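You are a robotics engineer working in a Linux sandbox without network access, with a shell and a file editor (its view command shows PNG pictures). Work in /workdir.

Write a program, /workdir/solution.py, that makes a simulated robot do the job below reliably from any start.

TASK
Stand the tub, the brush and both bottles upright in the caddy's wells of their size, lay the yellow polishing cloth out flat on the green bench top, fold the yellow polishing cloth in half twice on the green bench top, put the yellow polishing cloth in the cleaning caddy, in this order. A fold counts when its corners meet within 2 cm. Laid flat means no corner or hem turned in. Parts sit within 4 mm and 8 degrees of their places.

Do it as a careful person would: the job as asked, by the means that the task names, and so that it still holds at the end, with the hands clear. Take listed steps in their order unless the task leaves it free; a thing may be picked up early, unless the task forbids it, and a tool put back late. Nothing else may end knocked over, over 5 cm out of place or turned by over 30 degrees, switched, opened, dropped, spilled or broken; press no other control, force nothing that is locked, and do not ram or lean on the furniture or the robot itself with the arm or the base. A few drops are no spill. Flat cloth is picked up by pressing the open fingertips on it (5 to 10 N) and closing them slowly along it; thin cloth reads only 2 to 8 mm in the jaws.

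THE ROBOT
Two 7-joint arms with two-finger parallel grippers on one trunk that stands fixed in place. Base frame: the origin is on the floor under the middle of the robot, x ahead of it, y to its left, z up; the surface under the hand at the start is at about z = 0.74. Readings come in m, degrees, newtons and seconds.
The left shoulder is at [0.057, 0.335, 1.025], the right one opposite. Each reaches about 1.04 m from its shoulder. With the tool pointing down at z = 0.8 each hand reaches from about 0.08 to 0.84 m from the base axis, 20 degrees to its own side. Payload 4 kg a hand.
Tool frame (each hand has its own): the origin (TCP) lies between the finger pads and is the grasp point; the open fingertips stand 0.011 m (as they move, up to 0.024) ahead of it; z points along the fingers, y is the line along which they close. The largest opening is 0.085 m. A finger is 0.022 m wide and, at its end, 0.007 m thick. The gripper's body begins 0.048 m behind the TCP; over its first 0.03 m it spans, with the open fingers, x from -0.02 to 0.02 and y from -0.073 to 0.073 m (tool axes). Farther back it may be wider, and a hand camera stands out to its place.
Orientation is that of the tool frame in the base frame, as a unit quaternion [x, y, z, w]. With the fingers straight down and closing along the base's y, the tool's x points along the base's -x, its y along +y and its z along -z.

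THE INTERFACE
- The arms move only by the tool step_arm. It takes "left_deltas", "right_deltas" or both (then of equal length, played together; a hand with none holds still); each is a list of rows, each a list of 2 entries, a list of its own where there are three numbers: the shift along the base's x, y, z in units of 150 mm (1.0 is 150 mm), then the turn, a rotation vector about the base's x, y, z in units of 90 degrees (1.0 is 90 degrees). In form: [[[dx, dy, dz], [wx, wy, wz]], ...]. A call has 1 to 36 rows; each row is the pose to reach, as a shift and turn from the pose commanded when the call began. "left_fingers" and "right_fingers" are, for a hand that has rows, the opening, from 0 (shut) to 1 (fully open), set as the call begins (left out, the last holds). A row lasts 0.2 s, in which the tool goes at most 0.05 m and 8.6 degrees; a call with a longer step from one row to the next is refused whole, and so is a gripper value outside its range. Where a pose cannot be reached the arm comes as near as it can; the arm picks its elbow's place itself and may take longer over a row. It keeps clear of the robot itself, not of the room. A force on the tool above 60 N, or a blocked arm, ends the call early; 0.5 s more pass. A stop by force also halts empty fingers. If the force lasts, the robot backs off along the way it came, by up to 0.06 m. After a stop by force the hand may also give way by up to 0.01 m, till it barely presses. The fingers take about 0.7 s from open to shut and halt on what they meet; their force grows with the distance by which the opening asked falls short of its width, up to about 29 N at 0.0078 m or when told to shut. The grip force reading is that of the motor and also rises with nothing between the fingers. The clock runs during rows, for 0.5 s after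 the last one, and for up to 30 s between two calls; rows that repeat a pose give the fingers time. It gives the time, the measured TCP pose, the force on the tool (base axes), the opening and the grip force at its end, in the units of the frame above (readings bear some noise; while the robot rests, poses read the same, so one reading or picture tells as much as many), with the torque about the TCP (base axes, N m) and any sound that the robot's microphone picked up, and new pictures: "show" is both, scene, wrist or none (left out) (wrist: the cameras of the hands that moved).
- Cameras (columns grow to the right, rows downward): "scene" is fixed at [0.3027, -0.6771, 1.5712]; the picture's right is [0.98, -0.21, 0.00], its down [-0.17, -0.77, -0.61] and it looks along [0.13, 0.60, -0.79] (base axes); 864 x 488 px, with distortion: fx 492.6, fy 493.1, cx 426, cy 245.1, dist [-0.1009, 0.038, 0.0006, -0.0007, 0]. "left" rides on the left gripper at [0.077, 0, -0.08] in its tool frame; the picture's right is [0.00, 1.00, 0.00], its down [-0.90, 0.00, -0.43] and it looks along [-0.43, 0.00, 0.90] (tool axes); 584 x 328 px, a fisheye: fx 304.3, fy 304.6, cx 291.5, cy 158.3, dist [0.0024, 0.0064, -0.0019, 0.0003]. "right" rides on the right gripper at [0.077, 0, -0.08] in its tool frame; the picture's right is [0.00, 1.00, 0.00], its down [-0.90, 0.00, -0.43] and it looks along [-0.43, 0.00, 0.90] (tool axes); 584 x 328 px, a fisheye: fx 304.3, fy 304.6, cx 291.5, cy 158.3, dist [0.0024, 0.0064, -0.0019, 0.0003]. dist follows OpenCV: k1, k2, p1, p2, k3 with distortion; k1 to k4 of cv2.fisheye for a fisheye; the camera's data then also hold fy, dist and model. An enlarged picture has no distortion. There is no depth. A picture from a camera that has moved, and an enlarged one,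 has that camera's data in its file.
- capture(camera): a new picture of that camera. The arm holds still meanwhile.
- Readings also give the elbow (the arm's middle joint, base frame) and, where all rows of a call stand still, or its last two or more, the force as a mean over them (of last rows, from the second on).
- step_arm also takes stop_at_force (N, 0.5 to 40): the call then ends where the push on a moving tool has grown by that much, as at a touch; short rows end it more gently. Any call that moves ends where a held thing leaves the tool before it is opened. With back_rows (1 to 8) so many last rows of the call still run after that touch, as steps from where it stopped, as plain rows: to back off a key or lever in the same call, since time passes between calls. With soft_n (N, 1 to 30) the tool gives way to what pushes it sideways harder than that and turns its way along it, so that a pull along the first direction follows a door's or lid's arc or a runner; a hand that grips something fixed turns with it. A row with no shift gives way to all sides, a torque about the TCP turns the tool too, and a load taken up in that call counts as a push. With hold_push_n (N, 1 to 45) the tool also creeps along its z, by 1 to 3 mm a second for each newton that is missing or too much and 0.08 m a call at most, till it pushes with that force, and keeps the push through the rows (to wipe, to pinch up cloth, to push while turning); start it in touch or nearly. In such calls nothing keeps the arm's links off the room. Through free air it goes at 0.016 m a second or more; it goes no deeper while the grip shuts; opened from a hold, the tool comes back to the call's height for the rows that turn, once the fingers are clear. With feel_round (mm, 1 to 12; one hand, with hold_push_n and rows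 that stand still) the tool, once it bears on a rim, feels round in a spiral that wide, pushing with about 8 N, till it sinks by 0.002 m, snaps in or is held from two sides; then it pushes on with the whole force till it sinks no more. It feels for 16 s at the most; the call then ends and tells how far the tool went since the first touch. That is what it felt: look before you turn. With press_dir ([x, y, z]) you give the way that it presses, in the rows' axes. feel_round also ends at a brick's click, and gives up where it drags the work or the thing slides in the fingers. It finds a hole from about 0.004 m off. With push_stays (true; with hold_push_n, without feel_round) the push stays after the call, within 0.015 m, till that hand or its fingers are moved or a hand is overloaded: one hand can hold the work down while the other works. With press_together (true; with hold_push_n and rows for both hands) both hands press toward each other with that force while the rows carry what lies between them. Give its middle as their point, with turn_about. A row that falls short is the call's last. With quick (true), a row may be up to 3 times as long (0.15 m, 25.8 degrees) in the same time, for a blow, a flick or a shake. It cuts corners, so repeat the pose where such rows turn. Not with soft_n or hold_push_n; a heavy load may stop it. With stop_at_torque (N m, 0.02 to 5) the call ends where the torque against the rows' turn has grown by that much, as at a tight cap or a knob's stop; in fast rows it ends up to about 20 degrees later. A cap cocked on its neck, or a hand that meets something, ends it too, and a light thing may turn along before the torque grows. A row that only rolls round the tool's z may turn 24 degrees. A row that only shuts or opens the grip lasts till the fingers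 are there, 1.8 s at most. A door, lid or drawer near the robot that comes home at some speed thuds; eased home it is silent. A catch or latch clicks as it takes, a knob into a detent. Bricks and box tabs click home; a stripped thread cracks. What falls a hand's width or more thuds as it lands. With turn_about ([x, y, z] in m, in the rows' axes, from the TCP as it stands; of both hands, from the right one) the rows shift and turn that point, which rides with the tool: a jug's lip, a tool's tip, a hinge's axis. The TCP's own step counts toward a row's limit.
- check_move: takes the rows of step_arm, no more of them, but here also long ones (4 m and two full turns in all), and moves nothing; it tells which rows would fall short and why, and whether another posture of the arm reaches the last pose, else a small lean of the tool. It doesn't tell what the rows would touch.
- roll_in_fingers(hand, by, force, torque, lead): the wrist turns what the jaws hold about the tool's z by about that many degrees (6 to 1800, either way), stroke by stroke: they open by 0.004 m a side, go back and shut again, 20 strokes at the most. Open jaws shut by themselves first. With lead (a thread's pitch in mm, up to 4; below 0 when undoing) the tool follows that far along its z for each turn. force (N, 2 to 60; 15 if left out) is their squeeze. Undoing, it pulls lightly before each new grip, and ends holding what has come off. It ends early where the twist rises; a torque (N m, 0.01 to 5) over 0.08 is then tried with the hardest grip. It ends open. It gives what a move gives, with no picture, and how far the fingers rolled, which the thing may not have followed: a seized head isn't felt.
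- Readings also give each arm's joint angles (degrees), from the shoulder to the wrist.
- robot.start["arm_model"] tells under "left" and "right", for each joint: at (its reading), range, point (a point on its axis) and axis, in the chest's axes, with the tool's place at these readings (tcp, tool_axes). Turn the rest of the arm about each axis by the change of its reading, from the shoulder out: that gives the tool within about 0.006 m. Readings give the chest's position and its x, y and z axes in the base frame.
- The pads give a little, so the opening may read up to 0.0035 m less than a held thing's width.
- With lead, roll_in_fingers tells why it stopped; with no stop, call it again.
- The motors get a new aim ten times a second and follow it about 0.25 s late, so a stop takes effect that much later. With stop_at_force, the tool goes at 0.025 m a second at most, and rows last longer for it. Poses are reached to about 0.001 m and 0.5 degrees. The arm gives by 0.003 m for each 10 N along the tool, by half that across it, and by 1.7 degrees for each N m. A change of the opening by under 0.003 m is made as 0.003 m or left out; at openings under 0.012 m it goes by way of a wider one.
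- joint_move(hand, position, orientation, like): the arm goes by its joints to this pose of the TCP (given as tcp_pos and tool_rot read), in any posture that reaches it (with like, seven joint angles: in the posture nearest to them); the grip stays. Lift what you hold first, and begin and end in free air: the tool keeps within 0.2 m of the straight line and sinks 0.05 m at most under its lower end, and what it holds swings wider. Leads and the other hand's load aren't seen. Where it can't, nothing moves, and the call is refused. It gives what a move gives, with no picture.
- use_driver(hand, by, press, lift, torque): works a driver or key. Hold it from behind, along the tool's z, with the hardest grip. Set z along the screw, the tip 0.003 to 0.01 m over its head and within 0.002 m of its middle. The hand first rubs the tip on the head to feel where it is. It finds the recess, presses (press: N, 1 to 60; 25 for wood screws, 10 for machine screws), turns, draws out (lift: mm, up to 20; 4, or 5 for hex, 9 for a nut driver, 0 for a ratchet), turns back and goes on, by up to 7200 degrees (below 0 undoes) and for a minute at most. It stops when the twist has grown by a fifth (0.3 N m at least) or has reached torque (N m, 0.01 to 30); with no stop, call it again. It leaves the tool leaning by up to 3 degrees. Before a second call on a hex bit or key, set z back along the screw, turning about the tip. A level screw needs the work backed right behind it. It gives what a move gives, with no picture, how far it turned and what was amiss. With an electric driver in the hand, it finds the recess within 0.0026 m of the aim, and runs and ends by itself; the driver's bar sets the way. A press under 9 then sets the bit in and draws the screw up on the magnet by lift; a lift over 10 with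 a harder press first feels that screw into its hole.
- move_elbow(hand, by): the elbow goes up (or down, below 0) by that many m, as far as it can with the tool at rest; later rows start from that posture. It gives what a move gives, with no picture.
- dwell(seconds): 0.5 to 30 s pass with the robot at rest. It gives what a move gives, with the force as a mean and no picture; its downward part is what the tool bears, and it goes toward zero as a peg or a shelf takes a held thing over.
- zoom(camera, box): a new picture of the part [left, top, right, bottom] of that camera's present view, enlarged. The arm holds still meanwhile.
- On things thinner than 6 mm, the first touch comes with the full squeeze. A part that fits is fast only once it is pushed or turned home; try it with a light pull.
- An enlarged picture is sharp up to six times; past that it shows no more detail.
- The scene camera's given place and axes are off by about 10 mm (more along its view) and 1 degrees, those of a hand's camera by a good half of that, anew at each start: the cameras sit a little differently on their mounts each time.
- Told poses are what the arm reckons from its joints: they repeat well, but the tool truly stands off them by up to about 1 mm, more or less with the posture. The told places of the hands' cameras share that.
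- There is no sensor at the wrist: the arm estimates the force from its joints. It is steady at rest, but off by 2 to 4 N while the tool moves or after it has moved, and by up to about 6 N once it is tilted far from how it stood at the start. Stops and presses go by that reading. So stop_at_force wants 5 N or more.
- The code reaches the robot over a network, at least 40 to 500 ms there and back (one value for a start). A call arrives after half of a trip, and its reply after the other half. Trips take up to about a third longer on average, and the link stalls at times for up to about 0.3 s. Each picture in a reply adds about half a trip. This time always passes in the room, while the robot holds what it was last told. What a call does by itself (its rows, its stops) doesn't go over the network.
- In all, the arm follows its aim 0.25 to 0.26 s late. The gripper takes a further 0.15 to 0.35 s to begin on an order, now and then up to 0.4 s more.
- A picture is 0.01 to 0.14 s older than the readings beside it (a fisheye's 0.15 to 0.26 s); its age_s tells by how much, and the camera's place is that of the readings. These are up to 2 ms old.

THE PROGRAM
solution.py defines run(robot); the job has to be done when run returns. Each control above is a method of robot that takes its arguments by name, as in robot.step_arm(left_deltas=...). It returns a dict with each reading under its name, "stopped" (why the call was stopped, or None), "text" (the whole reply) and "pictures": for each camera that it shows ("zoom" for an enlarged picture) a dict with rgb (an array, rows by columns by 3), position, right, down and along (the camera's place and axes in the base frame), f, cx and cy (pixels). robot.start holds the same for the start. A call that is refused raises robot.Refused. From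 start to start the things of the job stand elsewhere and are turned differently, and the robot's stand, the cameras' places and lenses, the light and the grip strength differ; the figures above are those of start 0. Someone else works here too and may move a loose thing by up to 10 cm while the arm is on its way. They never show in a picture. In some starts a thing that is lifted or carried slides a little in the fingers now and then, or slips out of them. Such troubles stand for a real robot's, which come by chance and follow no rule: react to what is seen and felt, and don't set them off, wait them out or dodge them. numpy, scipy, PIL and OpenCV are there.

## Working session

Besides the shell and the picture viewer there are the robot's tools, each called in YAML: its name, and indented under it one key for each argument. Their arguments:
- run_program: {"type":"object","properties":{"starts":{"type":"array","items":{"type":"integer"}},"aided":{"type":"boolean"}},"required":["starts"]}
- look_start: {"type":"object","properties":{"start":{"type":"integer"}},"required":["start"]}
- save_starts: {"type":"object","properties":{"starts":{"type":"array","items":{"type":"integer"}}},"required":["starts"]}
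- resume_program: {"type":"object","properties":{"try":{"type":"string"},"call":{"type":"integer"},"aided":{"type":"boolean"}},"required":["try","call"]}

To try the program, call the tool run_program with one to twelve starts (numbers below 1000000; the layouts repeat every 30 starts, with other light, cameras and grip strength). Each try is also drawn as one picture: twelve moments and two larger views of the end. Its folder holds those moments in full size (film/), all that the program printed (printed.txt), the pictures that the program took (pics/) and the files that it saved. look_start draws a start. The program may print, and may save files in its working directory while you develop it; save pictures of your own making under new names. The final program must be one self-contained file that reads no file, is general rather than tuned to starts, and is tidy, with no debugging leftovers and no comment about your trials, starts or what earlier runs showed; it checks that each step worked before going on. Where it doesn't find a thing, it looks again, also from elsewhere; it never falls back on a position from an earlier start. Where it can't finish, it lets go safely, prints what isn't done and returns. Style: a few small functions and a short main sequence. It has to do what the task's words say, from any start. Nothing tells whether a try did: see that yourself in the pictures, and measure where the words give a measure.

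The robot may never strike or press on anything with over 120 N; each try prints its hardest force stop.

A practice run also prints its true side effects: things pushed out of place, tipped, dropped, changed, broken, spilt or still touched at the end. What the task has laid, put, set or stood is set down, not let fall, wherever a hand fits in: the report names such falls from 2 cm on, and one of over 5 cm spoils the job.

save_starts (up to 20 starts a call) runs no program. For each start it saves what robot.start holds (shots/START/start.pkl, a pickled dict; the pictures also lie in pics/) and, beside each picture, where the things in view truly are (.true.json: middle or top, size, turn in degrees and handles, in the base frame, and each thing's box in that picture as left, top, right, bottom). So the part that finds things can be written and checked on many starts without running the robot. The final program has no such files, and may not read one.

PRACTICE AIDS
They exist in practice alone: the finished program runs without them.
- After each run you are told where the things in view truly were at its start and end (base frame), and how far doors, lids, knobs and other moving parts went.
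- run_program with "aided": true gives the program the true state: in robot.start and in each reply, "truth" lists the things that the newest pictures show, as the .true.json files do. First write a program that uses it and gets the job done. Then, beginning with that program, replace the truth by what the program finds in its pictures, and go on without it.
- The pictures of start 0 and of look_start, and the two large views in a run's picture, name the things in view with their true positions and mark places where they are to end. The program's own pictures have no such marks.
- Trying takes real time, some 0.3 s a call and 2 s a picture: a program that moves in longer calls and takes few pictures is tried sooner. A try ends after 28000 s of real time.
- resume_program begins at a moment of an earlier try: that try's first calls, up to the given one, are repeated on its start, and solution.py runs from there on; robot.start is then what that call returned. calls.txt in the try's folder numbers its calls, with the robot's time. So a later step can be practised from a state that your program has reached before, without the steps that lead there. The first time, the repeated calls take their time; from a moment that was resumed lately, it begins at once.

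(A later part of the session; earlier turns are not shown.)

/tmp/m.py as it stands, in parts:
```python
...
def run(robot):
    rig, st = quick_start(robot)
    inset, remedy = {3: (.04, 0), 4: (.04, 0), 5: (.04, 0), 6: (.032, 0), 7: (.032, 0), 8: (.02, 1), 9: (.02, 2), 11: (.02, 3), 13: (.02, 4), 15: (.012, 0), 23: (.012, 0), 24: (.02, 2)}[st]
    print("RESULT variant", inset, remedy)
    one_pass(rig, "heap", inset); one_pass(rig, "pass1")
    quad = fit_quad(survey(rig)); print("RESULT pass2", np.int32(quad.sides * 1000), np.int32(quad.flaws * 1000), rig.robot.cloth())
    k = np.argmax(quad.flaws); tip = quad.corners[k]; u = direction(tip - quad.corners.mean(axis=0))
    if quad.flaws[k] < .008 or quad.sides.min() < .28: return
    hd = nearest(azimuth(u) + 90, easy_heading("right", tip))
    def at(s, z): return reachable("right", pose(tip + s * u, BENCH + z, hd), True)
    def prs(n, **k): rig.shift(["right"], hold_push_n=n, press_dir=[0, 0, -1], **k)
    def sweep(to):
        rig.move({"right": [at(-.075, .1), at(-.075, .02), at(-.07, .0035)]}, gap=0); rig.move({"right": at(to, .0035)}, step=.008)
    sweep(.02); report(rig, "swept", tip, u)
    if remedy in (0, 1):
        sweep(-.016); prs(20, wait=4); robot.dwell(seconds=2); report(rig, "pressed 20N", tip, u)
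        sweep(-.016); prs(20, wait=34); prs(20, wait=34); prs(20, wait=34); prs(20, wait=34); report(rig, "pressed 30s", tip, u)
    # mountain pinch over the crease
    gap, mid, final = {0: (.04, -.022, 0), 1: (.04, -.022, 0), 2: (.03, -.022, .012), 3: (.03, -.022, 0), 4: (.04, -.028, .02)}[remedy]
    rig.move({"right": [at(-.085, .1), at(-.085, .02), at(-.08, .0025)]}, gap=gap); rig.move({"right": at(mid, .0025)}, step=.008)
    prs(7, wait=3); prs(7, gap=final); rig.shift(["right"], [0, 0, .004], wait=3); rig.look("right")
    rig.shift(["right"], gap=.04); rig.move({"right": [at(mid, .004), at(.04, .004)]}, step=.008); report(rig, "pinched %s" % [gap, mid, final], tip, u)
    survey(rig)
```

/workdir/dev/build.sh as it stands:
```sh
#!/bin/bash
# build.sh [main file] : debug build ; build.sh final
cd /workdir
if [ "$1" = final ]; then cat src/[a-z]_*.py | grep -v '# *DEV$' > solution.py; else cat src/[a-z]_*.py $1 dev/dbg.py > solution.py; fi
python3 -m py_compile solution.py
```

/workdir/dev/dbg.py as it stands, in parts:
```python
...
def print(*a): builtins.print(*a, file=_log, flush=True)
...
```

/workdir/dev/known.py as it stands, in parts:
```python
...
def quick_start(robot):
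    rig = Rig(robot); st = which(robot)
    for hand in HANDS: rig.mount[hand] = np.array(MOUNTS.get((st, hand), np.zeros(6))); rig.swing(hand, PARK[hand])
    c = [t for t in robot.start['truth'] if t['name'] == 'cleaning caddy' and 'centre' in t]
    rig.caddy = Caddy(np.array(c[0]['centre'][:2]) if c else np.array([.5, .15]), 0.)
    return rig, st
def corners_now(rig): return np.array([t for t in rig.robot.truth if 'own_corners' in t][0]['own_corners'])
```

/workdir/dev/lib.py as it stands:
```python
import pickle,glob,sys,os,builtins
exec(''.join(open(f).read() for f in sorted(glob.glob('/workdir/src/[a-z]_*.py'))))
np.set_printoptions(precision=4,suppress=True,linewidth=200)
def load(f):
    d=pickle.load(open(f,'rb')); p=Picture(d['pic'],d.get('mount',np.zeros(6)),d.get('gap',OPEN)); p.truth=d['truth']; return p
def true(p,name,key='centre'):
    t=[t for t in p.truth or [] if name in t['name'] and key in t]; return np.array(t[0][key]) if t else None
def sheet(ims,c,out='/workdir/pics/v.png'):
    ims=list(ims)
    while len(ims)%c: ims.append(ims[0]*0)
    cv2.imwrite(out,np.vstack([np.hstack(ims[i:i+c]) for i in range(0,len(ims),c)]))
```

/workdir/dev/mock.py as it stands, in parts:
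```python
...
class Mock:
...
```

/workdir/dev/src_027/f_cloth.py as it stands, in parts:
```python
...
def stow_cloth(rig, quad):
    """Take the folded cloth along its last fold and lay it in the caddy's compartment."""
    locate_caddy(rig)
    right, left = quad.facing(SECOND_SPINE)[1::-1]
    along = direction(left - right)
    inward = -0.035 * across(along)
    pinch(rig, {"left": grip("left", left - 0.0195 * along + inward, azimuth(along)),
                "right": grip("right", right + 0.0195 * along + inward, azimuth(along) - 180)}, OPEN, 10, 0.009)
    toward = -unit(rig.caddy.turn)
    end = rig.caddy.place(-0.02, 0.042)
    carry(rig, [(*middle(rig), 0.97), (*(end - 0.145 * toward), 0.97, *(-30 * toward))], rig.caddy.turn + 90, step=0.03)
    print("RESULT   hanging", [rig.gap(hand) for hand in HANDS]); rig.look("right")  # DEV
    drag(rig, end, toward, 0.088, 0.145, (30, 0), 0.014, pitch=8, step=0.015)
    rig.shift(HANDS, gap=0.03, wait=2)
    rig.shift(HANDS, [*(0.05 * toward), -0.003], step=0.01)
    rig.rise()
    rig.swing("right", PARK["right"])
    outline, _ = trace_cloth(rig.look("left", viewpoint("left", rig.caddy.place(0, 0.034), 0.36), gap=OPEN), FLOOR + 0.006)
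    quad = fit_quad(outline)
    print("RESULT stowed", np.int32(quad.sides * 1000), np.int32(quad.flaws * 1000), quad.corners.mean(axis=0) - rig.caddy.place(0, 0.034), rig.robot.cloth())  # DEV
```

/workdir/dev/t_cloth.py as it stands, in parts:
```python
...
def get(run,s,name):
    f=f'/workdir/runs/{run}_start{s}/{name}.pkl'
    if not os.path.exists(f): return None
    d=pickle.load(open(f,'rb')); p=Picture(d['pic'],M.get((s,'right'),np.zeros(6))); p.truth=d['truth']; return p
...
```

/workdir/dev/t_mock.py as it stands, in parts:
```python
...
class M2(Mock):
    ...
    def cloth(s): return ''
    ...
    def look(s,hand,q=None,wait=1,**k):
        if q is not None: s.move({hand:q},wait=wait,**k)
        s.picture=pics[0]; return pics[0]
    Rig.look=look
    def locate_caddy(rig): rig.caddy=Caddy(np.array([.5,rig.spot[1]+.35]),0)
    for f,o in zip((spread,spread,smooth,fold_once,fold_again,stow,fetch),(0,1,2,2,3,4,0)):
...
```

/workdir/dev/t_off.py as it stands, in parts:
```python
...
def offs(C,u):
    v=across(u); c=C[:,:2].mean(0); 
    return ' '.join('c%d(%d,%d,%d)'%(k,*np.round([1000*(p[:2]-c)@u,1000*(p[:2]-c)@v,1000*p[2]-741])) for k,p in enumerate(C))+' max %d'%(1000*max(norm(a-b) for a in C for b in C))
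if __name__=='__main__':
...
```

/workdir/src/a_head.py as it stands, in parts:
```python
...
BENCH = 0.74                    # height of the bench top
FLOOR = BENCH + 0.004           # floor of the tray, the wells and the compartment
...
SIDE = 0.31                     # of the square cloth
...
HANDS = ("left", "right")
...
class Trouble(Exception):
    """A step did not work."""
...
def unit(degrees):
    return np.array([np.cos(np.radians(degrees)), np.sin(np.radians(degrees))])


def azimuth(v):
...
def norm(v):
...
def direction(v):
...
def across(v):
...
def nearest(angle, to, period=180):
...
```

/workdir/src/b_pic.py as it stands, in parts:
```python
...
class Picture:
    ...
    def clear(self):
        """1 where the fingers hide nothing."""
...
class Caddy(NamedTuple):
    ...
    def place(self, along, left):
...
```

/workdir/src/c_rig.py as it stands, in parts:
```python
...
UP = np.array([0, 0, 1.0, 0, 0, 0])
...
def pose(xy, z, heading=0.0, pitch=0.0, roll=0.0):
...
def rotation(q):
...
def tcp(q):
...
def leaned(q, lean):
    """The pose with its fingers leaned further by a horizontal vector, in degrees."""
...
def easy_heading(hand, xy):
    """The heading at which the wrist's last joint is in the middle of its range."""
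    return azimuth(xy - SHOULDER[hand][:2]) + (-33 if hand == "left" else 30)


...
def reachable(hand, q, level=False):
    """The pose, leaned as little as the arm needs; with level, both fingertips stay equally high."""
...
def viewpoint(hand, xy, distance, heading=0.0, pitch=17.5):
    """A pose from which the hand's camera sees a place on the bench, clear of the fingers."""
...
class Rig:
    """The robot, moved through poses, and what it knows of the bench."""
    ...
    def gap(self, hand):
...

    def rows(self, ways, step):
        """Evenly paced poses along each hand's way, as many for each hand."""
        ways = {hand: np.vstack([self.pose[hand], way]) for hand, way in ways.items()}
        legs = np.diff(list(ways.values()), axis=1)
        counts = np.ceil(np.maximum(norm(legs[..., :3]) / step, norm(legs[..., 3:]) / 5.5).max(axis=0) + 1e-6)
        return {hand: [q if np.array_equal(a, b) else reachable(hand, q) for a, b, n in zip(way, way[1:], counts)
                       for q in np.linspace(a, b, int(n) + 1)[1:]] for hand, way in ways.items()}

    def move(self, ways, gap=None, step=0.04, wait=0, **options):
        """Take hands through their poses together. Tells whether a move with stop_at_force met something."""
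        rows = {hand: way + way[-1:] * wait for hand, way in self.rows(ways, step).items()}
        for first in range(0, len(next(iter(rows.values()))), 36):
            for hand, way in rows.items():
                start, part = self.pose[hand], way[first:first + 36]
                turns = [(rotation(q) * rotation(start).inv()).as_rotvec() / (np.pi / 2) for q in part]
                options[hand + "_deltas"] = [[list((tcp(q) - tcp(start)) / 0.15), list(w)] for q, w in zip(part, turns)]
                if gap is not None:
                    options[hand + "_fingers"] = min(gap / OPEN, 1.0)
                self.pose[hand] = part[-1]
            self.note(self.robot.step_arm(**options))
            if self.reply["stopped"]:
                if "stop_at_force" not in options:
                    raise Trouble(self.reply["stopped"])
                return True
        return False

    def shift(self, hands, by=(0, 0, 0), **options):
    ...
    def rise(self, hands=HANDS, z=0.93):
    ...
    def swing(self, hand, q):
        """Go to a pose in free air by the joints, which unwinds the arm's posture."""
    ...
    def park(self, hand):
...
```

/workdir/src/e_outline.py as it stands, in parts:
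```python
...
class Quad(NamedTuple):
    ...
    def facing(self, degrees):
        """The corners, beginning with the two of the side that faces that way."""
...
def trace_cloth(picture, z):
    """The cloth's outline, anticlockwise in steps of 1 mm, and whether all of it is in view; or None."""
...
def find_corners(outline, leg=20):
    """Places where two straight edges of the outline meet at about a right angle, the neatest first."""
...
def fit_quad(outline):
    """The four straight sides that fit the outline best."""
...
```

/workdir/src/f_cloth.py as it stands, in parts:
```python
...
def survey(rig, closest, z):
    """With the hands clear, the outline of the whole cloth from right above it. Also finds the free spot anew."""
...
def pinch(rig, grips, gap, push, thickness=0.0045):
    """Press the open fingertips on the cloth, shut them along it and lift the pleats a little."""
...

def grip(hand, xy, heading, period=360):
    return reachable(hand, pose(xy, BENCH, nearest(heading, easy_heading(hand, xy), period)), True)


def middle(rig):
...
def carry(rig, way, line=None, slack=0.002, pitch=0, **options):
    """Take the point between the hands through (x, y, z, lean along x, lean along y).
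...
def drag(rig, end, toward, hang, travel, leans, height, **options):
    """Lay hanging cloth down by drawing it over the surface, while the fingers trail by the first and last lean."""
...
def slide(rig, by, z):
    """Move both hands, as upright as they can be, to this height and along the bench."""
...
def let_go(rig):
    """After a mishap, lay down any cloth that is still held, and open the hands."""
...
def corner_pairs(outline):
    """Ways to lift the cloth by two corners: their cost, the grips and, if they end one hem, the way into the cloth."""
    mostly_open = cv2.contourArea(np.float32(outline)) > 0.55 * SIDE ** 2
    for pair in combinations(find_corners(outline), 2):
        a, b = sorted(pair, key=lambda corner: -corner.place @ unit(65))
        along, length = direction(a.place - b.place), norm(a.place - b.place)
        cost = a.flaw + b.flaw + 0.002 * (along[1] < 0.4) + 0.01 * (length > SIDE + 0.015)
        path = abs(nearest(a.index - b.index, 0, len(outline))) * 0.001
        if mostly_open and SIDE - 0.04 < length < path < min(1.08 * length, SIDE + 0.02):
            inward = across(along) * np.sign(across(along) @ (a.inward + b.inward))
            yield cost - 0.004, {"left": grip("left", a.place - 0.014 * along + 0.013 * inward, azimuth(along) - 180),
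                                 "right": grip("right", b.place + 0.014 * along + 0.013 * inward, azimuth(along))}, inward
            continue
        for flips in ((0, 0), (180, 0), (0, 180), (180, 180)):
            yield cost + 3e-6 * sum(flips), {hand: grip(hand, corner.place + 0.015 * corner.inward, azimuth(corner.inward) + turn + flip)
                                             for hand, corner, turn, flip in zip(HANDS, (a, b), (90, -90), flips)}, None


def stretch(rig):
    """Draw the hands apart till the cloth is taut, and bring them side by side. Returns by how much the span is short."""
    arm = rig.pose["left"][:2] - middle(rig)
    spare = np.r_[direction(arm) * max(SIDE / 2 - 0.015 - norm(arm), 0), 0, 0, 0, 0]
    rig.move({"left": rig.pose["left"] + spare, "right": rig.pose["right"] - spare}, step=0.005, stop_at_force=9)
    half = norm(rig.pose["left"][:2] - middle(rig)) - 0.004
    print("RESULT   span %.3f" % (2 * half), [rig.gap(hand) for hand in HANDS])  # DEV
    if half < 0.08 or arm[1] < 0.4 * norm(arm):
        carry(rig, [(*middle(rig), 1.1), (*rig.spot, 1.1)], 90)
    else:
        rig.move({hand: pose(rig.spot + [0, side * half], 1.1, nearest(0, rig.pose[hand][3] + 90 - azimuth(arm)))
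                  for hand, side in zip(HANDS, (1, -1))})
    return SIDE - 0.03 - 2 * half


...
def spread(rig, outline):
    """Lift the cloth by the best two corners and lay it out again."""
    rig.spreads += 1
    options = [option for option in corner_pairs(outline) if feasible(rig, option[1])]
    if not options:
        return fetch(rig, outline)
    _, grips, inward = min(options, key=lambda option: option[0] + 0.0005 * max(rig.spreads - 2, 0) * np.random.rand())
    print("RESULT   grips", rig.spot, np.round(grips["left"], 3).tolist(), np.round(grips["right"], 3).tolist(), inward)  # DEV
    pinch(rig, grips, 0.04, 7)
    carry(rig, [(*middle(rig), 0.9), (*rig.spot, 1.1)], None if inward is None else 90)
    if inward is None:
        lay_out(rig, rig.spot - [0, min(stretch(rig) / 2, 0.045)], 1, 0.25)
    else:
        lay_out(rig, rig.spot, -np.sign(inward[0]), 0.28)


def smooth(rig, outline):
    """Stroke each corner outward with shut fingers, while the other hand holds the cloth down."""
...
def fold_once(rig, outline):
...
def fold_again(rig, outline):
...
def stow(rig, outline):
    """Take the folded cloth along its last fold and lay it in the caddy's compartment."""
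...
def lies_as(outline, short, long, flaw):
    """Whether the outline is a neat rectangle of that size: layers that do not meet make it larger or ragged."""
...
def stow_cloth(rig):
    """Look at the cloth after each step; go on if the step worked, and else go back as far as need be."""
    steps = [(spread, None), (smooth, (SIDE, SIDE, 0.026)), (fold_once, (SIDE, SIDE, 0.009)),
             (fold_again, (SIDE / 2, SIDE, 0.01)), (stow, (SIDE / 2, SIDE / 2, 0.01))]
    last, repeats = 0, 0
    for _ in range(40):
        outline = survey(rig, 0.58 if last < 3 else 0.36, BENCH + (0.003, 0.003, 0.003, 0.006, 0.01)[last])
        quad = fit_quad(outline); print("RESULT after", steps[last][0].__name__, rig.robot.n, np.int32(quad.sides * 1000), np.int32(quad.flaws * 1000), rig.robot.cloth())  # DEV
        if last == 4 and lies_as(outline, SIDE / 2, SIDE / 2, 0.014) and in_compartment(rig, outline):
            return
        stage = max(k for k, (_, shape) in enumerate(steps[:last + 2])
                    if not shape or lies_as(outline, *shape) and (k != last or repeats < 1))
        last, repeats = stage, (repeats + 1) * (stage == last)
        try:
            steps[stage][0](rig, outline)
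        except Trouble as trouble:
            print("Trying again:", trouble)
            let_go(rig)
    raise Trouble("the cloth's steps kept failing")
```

```bash
cd /workdir && cp -r src dev/src_028 && python3 - <<'E'
import re
p='src/c_rig.py'; s=open(p).read()
s=s.replace('''(-33 if hand == "left" else 30)''','''(-25 if hand == "left" else 25)''')
old=s[s.index("    def rows(self, ways, step):"):s.index("    def move(self")]
new='''    def pace(self, ways, step):
        """Evenly paced poses along each hand's way, as many for each hand."""
        ways = {hand: np.vstack([self.pose[hand], way]) for hand, way in ways.items()}
        legs = np.diff(list(ways.values()), axis=1)
        counts = np.ceil(np.maximum(norm(legs[..., :3]) / step, norm(legs[..., 3:]) / 5.5).max(axis=0) + 1e-6)
        return {hand: [q for a, b, n in zip(way, way[1:], counts) for q in np.linspace(a, b, int(n) + 1)[1:]] for hand, way in ways.items()}

'''
s=s.replace(old,new)
s=s.replace('''        rows = {hand: way + way[-1:] * wait for hand, way in self.rows(ways, step).items()}
''','''        ways = {hand: [q if np.array_equal(q, self.pose[hand]) else reachable(hand, q) for q in way] for hand, way in self.pace(ways, step).items()}
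        rows = {hand: way + way[-1:] * wait for hand, way in self.pace(ways, 0.046).items()}
''')
s=s.replace('''            if self.reply["stopped"]:
                if "stop_at_force" not in options:
                    raise Trouble(self.reply["stopped"])
                return True
''','''            if self.reply["stopped"] and "stop_at_force" in options:
                return True
            if self.reply["stopped"] or "out of reach" in self.reply["text"]:
                raise Trouble(self.reply["stopped"] or "a pose was out of reach")
''')
s=s.replace('''        if q is not None:
            self.move({hand: q}, wait=wait, **options)
''','''        if q is not None:
            with suppress(Trouble):
                self.move({hand: q}, wait=wait, **options)
''')
open(p,'w').write(s)
p='src/f_cloth.py'; s=open(p).read()
s=s.replace('''def grip(hand, xy, heading, period=360):
    return reachable(hand, pose(xy, BENCH, nearest(heading, easy_heading(hand, xy), period)), True)
''','''def grip(hand, xy, heading, period=None):
    """A pose on the bench with both fingertips level; with a period, at the equivalent heading that is easiest."""
    return reachable(hand, pose(xy, BENCH, nearest(heading, easy_heading(hand, xy), period) if period else heading), True)
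''')
s=s.replace('''0.013 * inward, azimuth(along) - 180),''','''0.013 * inward, azimuth(along) - 180, 360),''').replace('''0.013 * inward, azimuth(along))}''','''0.013 * inward, azimuth(along), 360)}''').replace("turn + flip)","turn + flip, 360)")
open(p,'w').write(s)
E
grep -n "easy_heading" src/*.py; cat dev/t_mock.py | head -40; python3 - <<'E'
import json,glob,numpy as np
c=[]
for f in sorted(glob.glob('/workdir/shots/*/pics/*scene*.true.json')):
    d=json.load(open(f)); d=d if isinstance(d,list) else d.get('things',d)
    t=[t for t in d if t['name']=='cleaning caddy' and 'centre' in t]
    if t: c.append((f.split('/')[3],*t[0]['centre'][:2]))
print(sorted(c,key=lambda r:int(r[0])))
E
```

```text
src/c_rig.py:33:def easy_heading(hand, xy):
src/f_cloth.py:48:    return reachable(hand, pose(xy, BENCH, nearest(heading, easy_heading(hand, xy), period) if period else heading), True)
src/f_cloth.py:87:    heading = nearest(90, easy_heading(hand, end))
src/f_cloth.py:113:            and all(abs(q[4]) < 35 and abs(q[3] - easy_heading(hand, q[:2])) < 155 and in_reach(hand, q) for hand, q in grips.items()))
import sys; sys.argv=['x']; __name__='m'
exec(open('/workdir/dev/t_cloth.py').read()); exec(open('/workdir/dev/mock.py').read().split("    def capture")[0])
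class M2(Mock):
    n=0
    def cloth(s): return ''
    def step_arm(s,**k):
        r=Mock.step_arm(s,**k); r['left_finger_gap']=r['right_finger_gap']=.003; return r
for st in (4,8,23,24):
    robot=M2(f'x_start{st}'); rig=Rig(robot); pics=[get('016',st,n) for n in ('heap','pass1','pass2','fold1','fold2')]
    O=[trace_cloth(p,.743)[0] for p in pics]
    def look(s,hand,q=None,wait=1,**k):
        if q is not None: s.move({hand:q},wait=wait,**k)
        s.picture=pics[0]; return pics[0]
    Rig.look=look
    def locate_caddy(rig): rig.caddy=Caddy(np.array([.5,rig.spot[1]+.35]),0)
    for f,o in zip((spread,spread,smooth,fold_once,fold_again,stow,fetch),(0,1,2,2,3,4,0)):
        survey(rig,.58,.743); t=robot.t; f(rig,O[o]); print(st,f.__name__,round(robot.t-t))
    let_go(rig); print(lies_as(O[2],SIDE,SIDE,.009),lies_as(O[3],SIDE/2,SIDE,.01),lies_as(O[4],SIDE/2,SIDE/2,.01),in_compartment(rig,O[4]))
[('0', 0.538, 0.09), ('1', 0.447, 0.107), ('2', 0.489, 0.108), ('3', 0.553, 0.17), ('4', 0.44, 0.063), ('5', 0.555, 0.17), ('6', 0.549, 0.18), ('7', 0.44, 0.168), ('8', 0.6, 0.162), ('9', 0.502, 0.157), ('10', 0.437, 0.266), ('11', 0.555, 0.22), ('12', 0.443, 0.207), ('13', 0.495, 0.158), ('14', 0.444, 0.074), ('15', 0.499, 0.114), ('16', 0.449, 0.189), ('17', 0.543, 0.221), ('18', 0.495, 0.184), ('19', 0.545, 0.138), ('20', 0.499, 0.206), ('21', 0.541, 0.121), ('22', 0.454, 0.161), ('23', 0.505, 0.27), ('24', 0.54, 0.059), ('25', 0.496, 0.08), ('26', 0.549, 0.141), ('27', 0.45, 0.105), ('28', 0.546, 0.179), ('29', 0.545, 0.229)]
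```

```bash
cd /workdir && cat > dev/e18.py <<'E'
def offs(rig, u):
    C = corners_now(rig); v = across(u); c = C[:, :2].mean(0)
    return ' '.join('c%d(%d,%d,%d)' % (k, *np.round([1000 * (p[:2] - c) @ u, 1000 * (p[:2] - c) @ v, 1000 * p[2] - 741])) for k, p in enumerate(C)) + ' max %d' % (1000 * max(norm(a - b) for a in C for b in C))
def see(rig, tag, closest=.58, z=.003):
    outline = survey(rig, closest, BENCH + z); quad = fit_quad(outline)
    print("RESULT", tag, rig.robot.n, np.int32(quad.sides * 1000), np.int32(quad.flaws * 1000), rig.robot.cloth()); return outline
def pass1(rig, outline, variant):
    a, b = sorted(find_corners(outline)[:2], key=lambda c: -c.place @ unit(65))
    ia, ib = azimuth(a.inward), azimuth(b.inward)
    left = grip("left", a.place + .009 * unit(ia - 45) + .013 * unit(ia + 45), ia - 45, 360)
    if variant == 'A': right, final, sweep = grip("right", b.place + .04 * b.inward, ib - 90), 0, unit(0)
    if variant in 'BC': right, final, sweep = grip("right", b.place + .014 * unit(ib + 45) + .013 * unit(ib - 45), ib - 135), -90 * (variant == 'B'), unit(-90 * (variant == 'C'))
    if variant == 'D':
        right, final, sweep = grip("right", b.place + .014 * unit(ib - 45) + .013 * unit(ib + 45), ib - 45), 90, unit(0)
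        left[4] = 20; right[4] = -20
    print("RESULT   grips", np.round(left, 3).tolist(), np.round(right, 3).tolist())
    pinch(rig, {"left": left, "right": right}, .04, 7)
    carry(rig, [(*middle(rig), 0.9), (*rig.spot, 1.1)], pitch=15 * (variant == 'D'))
    arm = rig.pose["left"][:2] - middle(rig)
    spare = np.r_[direction(arm) * max(SIDE / 2 - 0.015 - norm(arm), 0), 0, 0, 0, 0]
    rig.move({"left": rig.pose["left"] + spare, "right": rig.pose["right"] - spare}, step=0.005, stop_at_force=9)
    half = norm(rig.pose["left"][:2] - middle(rig)) - 0.004
    print("RESULT   span %.3f" % (2 * half), [rig.gap(hand) for hand in HANDS])
    rig.move({"left": pose(rig.spot + [0, half], 1.1, -90), "right": pose(rig.spot - [0, half], 1.1, final if half > .11 or final < 1 else 45)})
    rig.look("right")
    end = rig.spot - [0, min((SIDE - .03 - 2 * half) / 2, .045)] + [SIDE / 2 - .012, 0]
    drag(rig, end, unit(0), .25 if half < .125 else .27, abs(end[0] - max(end[0] - .4, .22)), (0, 0), .022)
    slide(rig, [-.004, 0], BENCH + .0055)
    rig.shift(HANDS, gap=.04)
    rig.move({hand: reachable(hand, pose(rig.pose[hand][:2] + .045 * by, BENCH + .0055, rig.pose[hand][3]), True) for hand, by in zip(HANDS, (unit(0), sweep))}, step=.01)
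def stroke(rig, corner, u, how):
    """corner: the spine's right end"""
    v = across(u); hd = azimuth(u); p = corner + .014 * u + .024 * v
    pin = leaned(pose(p, FLOOR + .012, hd - 90), 28 * u + 8 * v)
    def at(s, z): return leaned(pose(p + s * u, FLOOR + z, hd + 90), -20 * v)
    rig.rise(z=.86)
    rig.move({"right": [pin + .1 * UP, pin + .1 * UP, pin], "left": [at(.088, .11) + [*(.06 * v), 0, 0, 0, 0], at(.088, .11), at(.088, .035)]}, gap=0)
    rig.shift(["right"], hold_push_n=15, press_dir=[0, 0, -1], wait=4, push_stays=True)
    if how == 'force':
        rig.move({"left": at(.088, .013)}); rig.shift(["left"], hold_push_n=4, press_dir=[0, 0, -1], wait=4)
        rig.shift(["left"], [*(.04 * u), 0], step=.006, hold_push_n=4, press_dir=[0, 0, -1])
    else:
        rig.move({"left": [at(.088, how + .004), at(.13, how + .004)]}, step=.007)
    print("RESULT   z", [round(1000 * (rig.pose[hand][2] - FLOOR), 1) for hand in HANDS], rig.reply["left_wrist_force"], rig.reply["right_wrist_force"])
    rig.shift(["left"], [0, 0, .05]); rig.rise(z=.86)
    rig.move({"right": pose(p - [.05, .2], .95, hd - 90)}); rig.look("left", viewpoint("left", p + [.06, .05], .3, 90))
    print("RESULT stroked", how, rig.robot.n, offs(rig, u))
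def run(robot):
    rig, st = quick_start(robot); k = [3, 4, 5, 6, 7, 8, 9, 11, 13, 15, 23, 24].index(st)
    variant = 'BACD'[k % 4]; hows = np.roll(np.array([.009, .006, 'force'], object), k % 3)
    print("RESULT variant", variant)
    pass1(rig, see(rig, "heap"), variant); outline = see(rig, "pass1")
    for _ in range(2):
        if lies_as(outline, SIDE, SIDE, .026): break
        try: spread(rig, outline)
        except Trouble as t: print("Trying again", t); let_go(rig)
        outline = see(rig, "spread")
    if not lies_as(outline, SIDE, SIDE, .026): return
    if not lies_as(outline, SIDE, SIDE, .007): smooth(rig, outline); outline = see(rig, "smooth")
    fold_once(rig, outline); outline = see(rig, "fold1", .36, .006)
    fold_again(rig, outline); outline = see(rig, "fold2", .36, .01); print("RESULT  ", offs(rig, unit(-45)))
    stow(rig, outline); rig.rise(); rig.move({"right": pose(rig.caddy.place(-.1, -.25), .95, -90)})
    picture = rig.look("left", viewpoint("left", rig.caddy.place(0, .04), .3, 90)); print("RESULT stowed", rig.robot.n, offs(rig, unit(0)))
    for how in hows:
        corner = fit_quad(trace_cloth(rig.picture, FLOOR + .008)[0]).facing(180)[1]
        stroke(rig, corner, unit(rig.caddy.turn), how)
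E
cat dev/known.py dev/e18.py > /tmp/m.py; dev/build.sh /tmp/m.py; cat dev/mock.py | head -50
```

```text
# kinematic stand-in for the robot: checks row limits and crashes of an experiment, nothing else
import sys,os,pickle,json,glob,numpy as np
from scipy.spatial.transform import Rotation as Rot
class Refused(Exception): pass
class Mock:
    Refused=Refused
    def __init__(s,run):
        st=int(run.split('start')[-1]); s.run=run; s.start=pickle.load(open(f'/workdir/shots/{st%30}/start.pkl','rb')); s.r={k:v for k,v in s.start.items() if k!='pictures'}
        t=json.load(open(glob.glob(f'/workdir/shots/{st%30}/pics/*scene*.true.json')[0])); s.start['truth']=t if isinstance(t,list) else t['things']; s.r['text']=''; s.r['stopped']=None; s.t=0
    def joint_move(s,hand,position,orientation,like=None):
        s.r[hand+'_tcp_pos']=np.array(position); s.r[hand+'_tool_rot']=np.array(orientation); return dict(s.r)
    def step_arm(s,**k):
        for h in('left','right'):
            if h+'_deltas' not in k: continue
            d=np.array(k[h+'_deltas']); assert 1<=len(d)<=36
            P=np.vstack([[0,0,0],d[:,0]*.15]); Q=Rot.from_rotvec(np.vstack([[0,0,0],d[:,1]*np.pi/2]))
            a=np.linalg.norm(np.diff(P,axis=0),axis=1).max(); b=np.degrees((Q[1:]*Q[:-1].inv()).magnitude()).max()
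            if a>.05 or b>8.6: raise Refused(f'{h} {a} {b}')
            s.r[h+'_tcp_pos']=s.r[h+'_tcp_pos']+P[-1]; s.r[h+'_tool_rot']=(Q[-1]*Rot.from_quat(s.r[h+'_tool_rot'])).as_quat(); n=len(d)
        s.t+=n*.2+.5; s.r['t']=round(s.t,1); return dict(s.r)
```

```bash
cd /workdir && cat > dev/t_exp.py <<'E'
# crash test of an experiment file with canned outlines
import sys; exp=sys.argv[1]; sys.argv=['x']; __name__='m'
exec(open('/workdir/dev/t_cloth.py').read()); exec(open('/workdir/dev/mock.py').read().split("    def capture")[0])
class M2(Mock):
    n=0; truth=[{'own_corners':np.zeros((4,3))}]
    def cloth(s): return ''
    def dwell(s,**k): return dict(s.r)
    def step_arm(s,**k):
        r=Mock.step_arm(s,**k); r['left_finger_gap']=r['right_finger_gap']=.003; return r
exec(open('/workdir/dev/known.py').read()); exec(open(exp).read())
P={n:load(f'/workdir/runs/028_start105/{k:03d}_search.pkl') for n,k in dict(heap=30,pass1=31,spread=32,smooth=33,fold1=35,fold2=38,stow=42).items()}
def see(rig,tag,*a,**k):
    rig.rise(); rig.park('left'); rig.swing('right',viewpoint('right',rig.spot,.58)); rig.spot=np.array([.49,-.235]); return trace_cloth(P.get(tag,P['smooth']),.743)[0]
def look(s,hand,q=None,wait=1,**k):
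    if q is not None: s.move({hand:q},wait=wait,**k)
    s.picture=P['stow']; return s.picture
Rig.look=look
def locate_caddy(rig): rig.caddy=Caddy(np.array([.5,rig.spot[1]+.35]),0)
_note=Rig.note; worst={}
def body(q):
    g=np.array([(x,y,z) for x in(-.02,.02) for y in(-.06,-.03,0,.03,.06) for z in(-.05,-.075)]+[(.037*np.cos(a),.037*np.sin(a),z) for a in np.arange(0,6.2,.8) for z in (-.1,-.14)]+[(.095,y,-.085) for y in(-.02,.02)])
    return tcp(q)+rotation(q).apply(g)
def note(s,r):
    _note(s,r); d=norm(body(s.pose['left'])[:,None]-body(s.pose['right'])).min(); f=sys._getframe(2).f_code.co_name
    if f=='shift': f=sys._getframe(3).f_code.co_name
    worst[f]=min(worst.get(f,9),round(d,3))
Rig.note=note
for st in (3,4,5,6):
    worst.clear(); robot=M2(f'x_start{st}'); run(robot); print('time',robot.t,{k:v for k,v in worst.items() if v<.06})
E
python3 dev/t_exp.py dev/e18.py 2>&1 | grep -v "^RESULT \(stroked\|  z\|  pinched\|  hanging\|  c0\)" | cut -c1-220
```

```text
RESULT variant B
RESULT   grips [0.362, -0.288, 0.74, 7.719, 0.0, 0.0] [0.437, -0.392, 0.74, -42.344, 0.0, 0.0]
RESULT   span 0.272 [0.003, 0.003]
RESULT   grips [ 0.49  -0.235] [0.421, -0.078, 0.74, -101.341, 0.0, 0.0] [0.366, -0.354, 0.74, 78.659, 0.0, 0.0] [ 0.9805 -0.1967]
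RESULT stowed 0 c0(0,0,-741) c1(0,0,-741) c2(0,0,-741) c3(0,0,-741) max 0
time 180.49999999999991 {'pinch': np.float64(0.039), 'carry': np.float64(0.045), 'rise': np.float64(0.047), 'drape': np.float64(0.047), 'stow': np.float64(0.047), 'stroke': np.float64(0.012)}
RESULT variant A
RESULT   grips [0.362, -0.288, 0.74, 7.719, 0.0, 0.0] [0.437, -0.371, 0.74, 2.656, 0.0, 0.0]
RESULT   span 0.272 [0.003, 0.003]
RESULT   grips [ 0.49  -0.235] [0.421, -0.078, 0.74, -101.341, 0.0, 0.0] [0.366, -0.354, 0.74, 78.659, 0.0, 0.0] [ 0.9805 -0.1967]
RESULT stowed 0 c0(0,0,-741) c1(0,0,-741) c2(0,0,-741) c3(0,0,-741) max 0
time 180.69999999999993 {'pinch': np.float64(0.019), 'carry': np.float64(0.039), 'rise': np.float64(0.047), 'drape': np.float64(0.047), 'stow': np.float64(0.047), 'stroke': np.float64(0.012)}
RESULT variant C
RESULT   grips [0.362, -0.288, 0.74, 7.719, 0.0, 0.0] [0.437, -0.392, 0.74, -42.344, 0.0, 0.0]
RESULT   span 0.272 [0.003, 0.003]
RESULT   grips [ 0.49  -0.235] [0.421, -0.078, 0.74, -101.341, 0.0, 0.0] [0.366, -0.354, 0.74, 78.659, 0.0, 0.0] [ 0.9805 -0.1967]
RESULT stowed 0 c0(0,0,-741) c1(0,0,-741) c2(0,0,-741) c3(0,0,-741) max 0
time 180.49999999999991 {'pinch': np.float64(0.039), 'carry': np.float64(0.045), 'rise': np.float64(0.047), 'drape': np.float64(0.047), 'stow': np.float64(0.047), 'stroke': np.float64(0.012)}
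RESULT variant D
RESULT   grips [0.362, -0.288, 0.74, 7.719, 20.0, 0.0] [0.439, -0.392, 0.74, 47.656, -20.0, 0.0]
RESULT   span 0.272 [0.003, 0.003]
RESULT   grips [ 0.49  -0.235] [0.421, -0.078, 0.74, -101.341, 0.0, 0.0] [0.366, -0.354, 0.74, 78.659, 0.0, 0.0] [ 0.9805 -0.1967]
RESULT stowed 0 c0(0,0,-741) c1(0,0,-741) c2(0,0,-741) c3(0,0,-741) max 0
time 179.69999999999993 {'pinch': np.float64(0.035), 'carry': np.float64(0.031), 'rise': np.float64(0.047), 'drape': np.float64(0.047), 'stow': np.float64(0.047), 'stroke': np.float64(0.012)}
```

```bash
cd /workdir && python3 - <<'E'
p='dev/e18.py'; s=open(p).read()
s=s.replace("    if variant in 'BC':","    if variant == 'A': left[4] = 12\n    if variant in 'BC':")
s=s.replace("28 * u + 8 * v","32 * u + 8 * v").replace("-20 * v)","-25 * v)").replace(".088",".094").replace("at(.13,","at(.134,")
s=s.replace("        stroke(rig, corner, unit(rig.caddy.turn), how)","        try: stroke(rig, corner, unit(rig.caddy.turn), how)\n        except Trouble as t: print('Trying again', t); rig.rise(); break")
open(p,'w').write(s)
E
python3 dev/t_exp.py dev/e18.py 2>&1 | grep "^time"; cat dev/known.py dev/e18.py > /tmp/m.py; dev/build.sh /tmp/m.py
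```

```text
time 181.29999999999995 {'pinch': np.float64(0.039), 'carry': np.float64(0.045), 'rise': np.float64(0.047), 'drape': np.float64(0.047), 'stow': np.float64(0.047), 'stroke': np.float64(0.024)}
time 181.49999999999997 {'pinch': np.float64(0.036), 'carry': np.float64(0.039), 'rise': np.float64(0.047), 'drape': np.float64(0.047), 'stow': np.float64(0.047), 'stroke': np.float64(0.024)}
time 181.29999999999995 {'pinch': np.float64(0.039), 'carry': np.float64(0.045), 'rise': np.float64(0.047), 'drape': np.float64(0.047), 'stow': np.float64(0.047), 'stroke': np.float64(0.024)}
time 180.49999999999997 {'pinch': np.float64(0.035), 'carry': np.float64(0.031), 'rise': np.float64(0.047), 'drape': np.float64(0.047), 'stow': np.float64(0.047), 'stroke': np.float64(0.024)}
```

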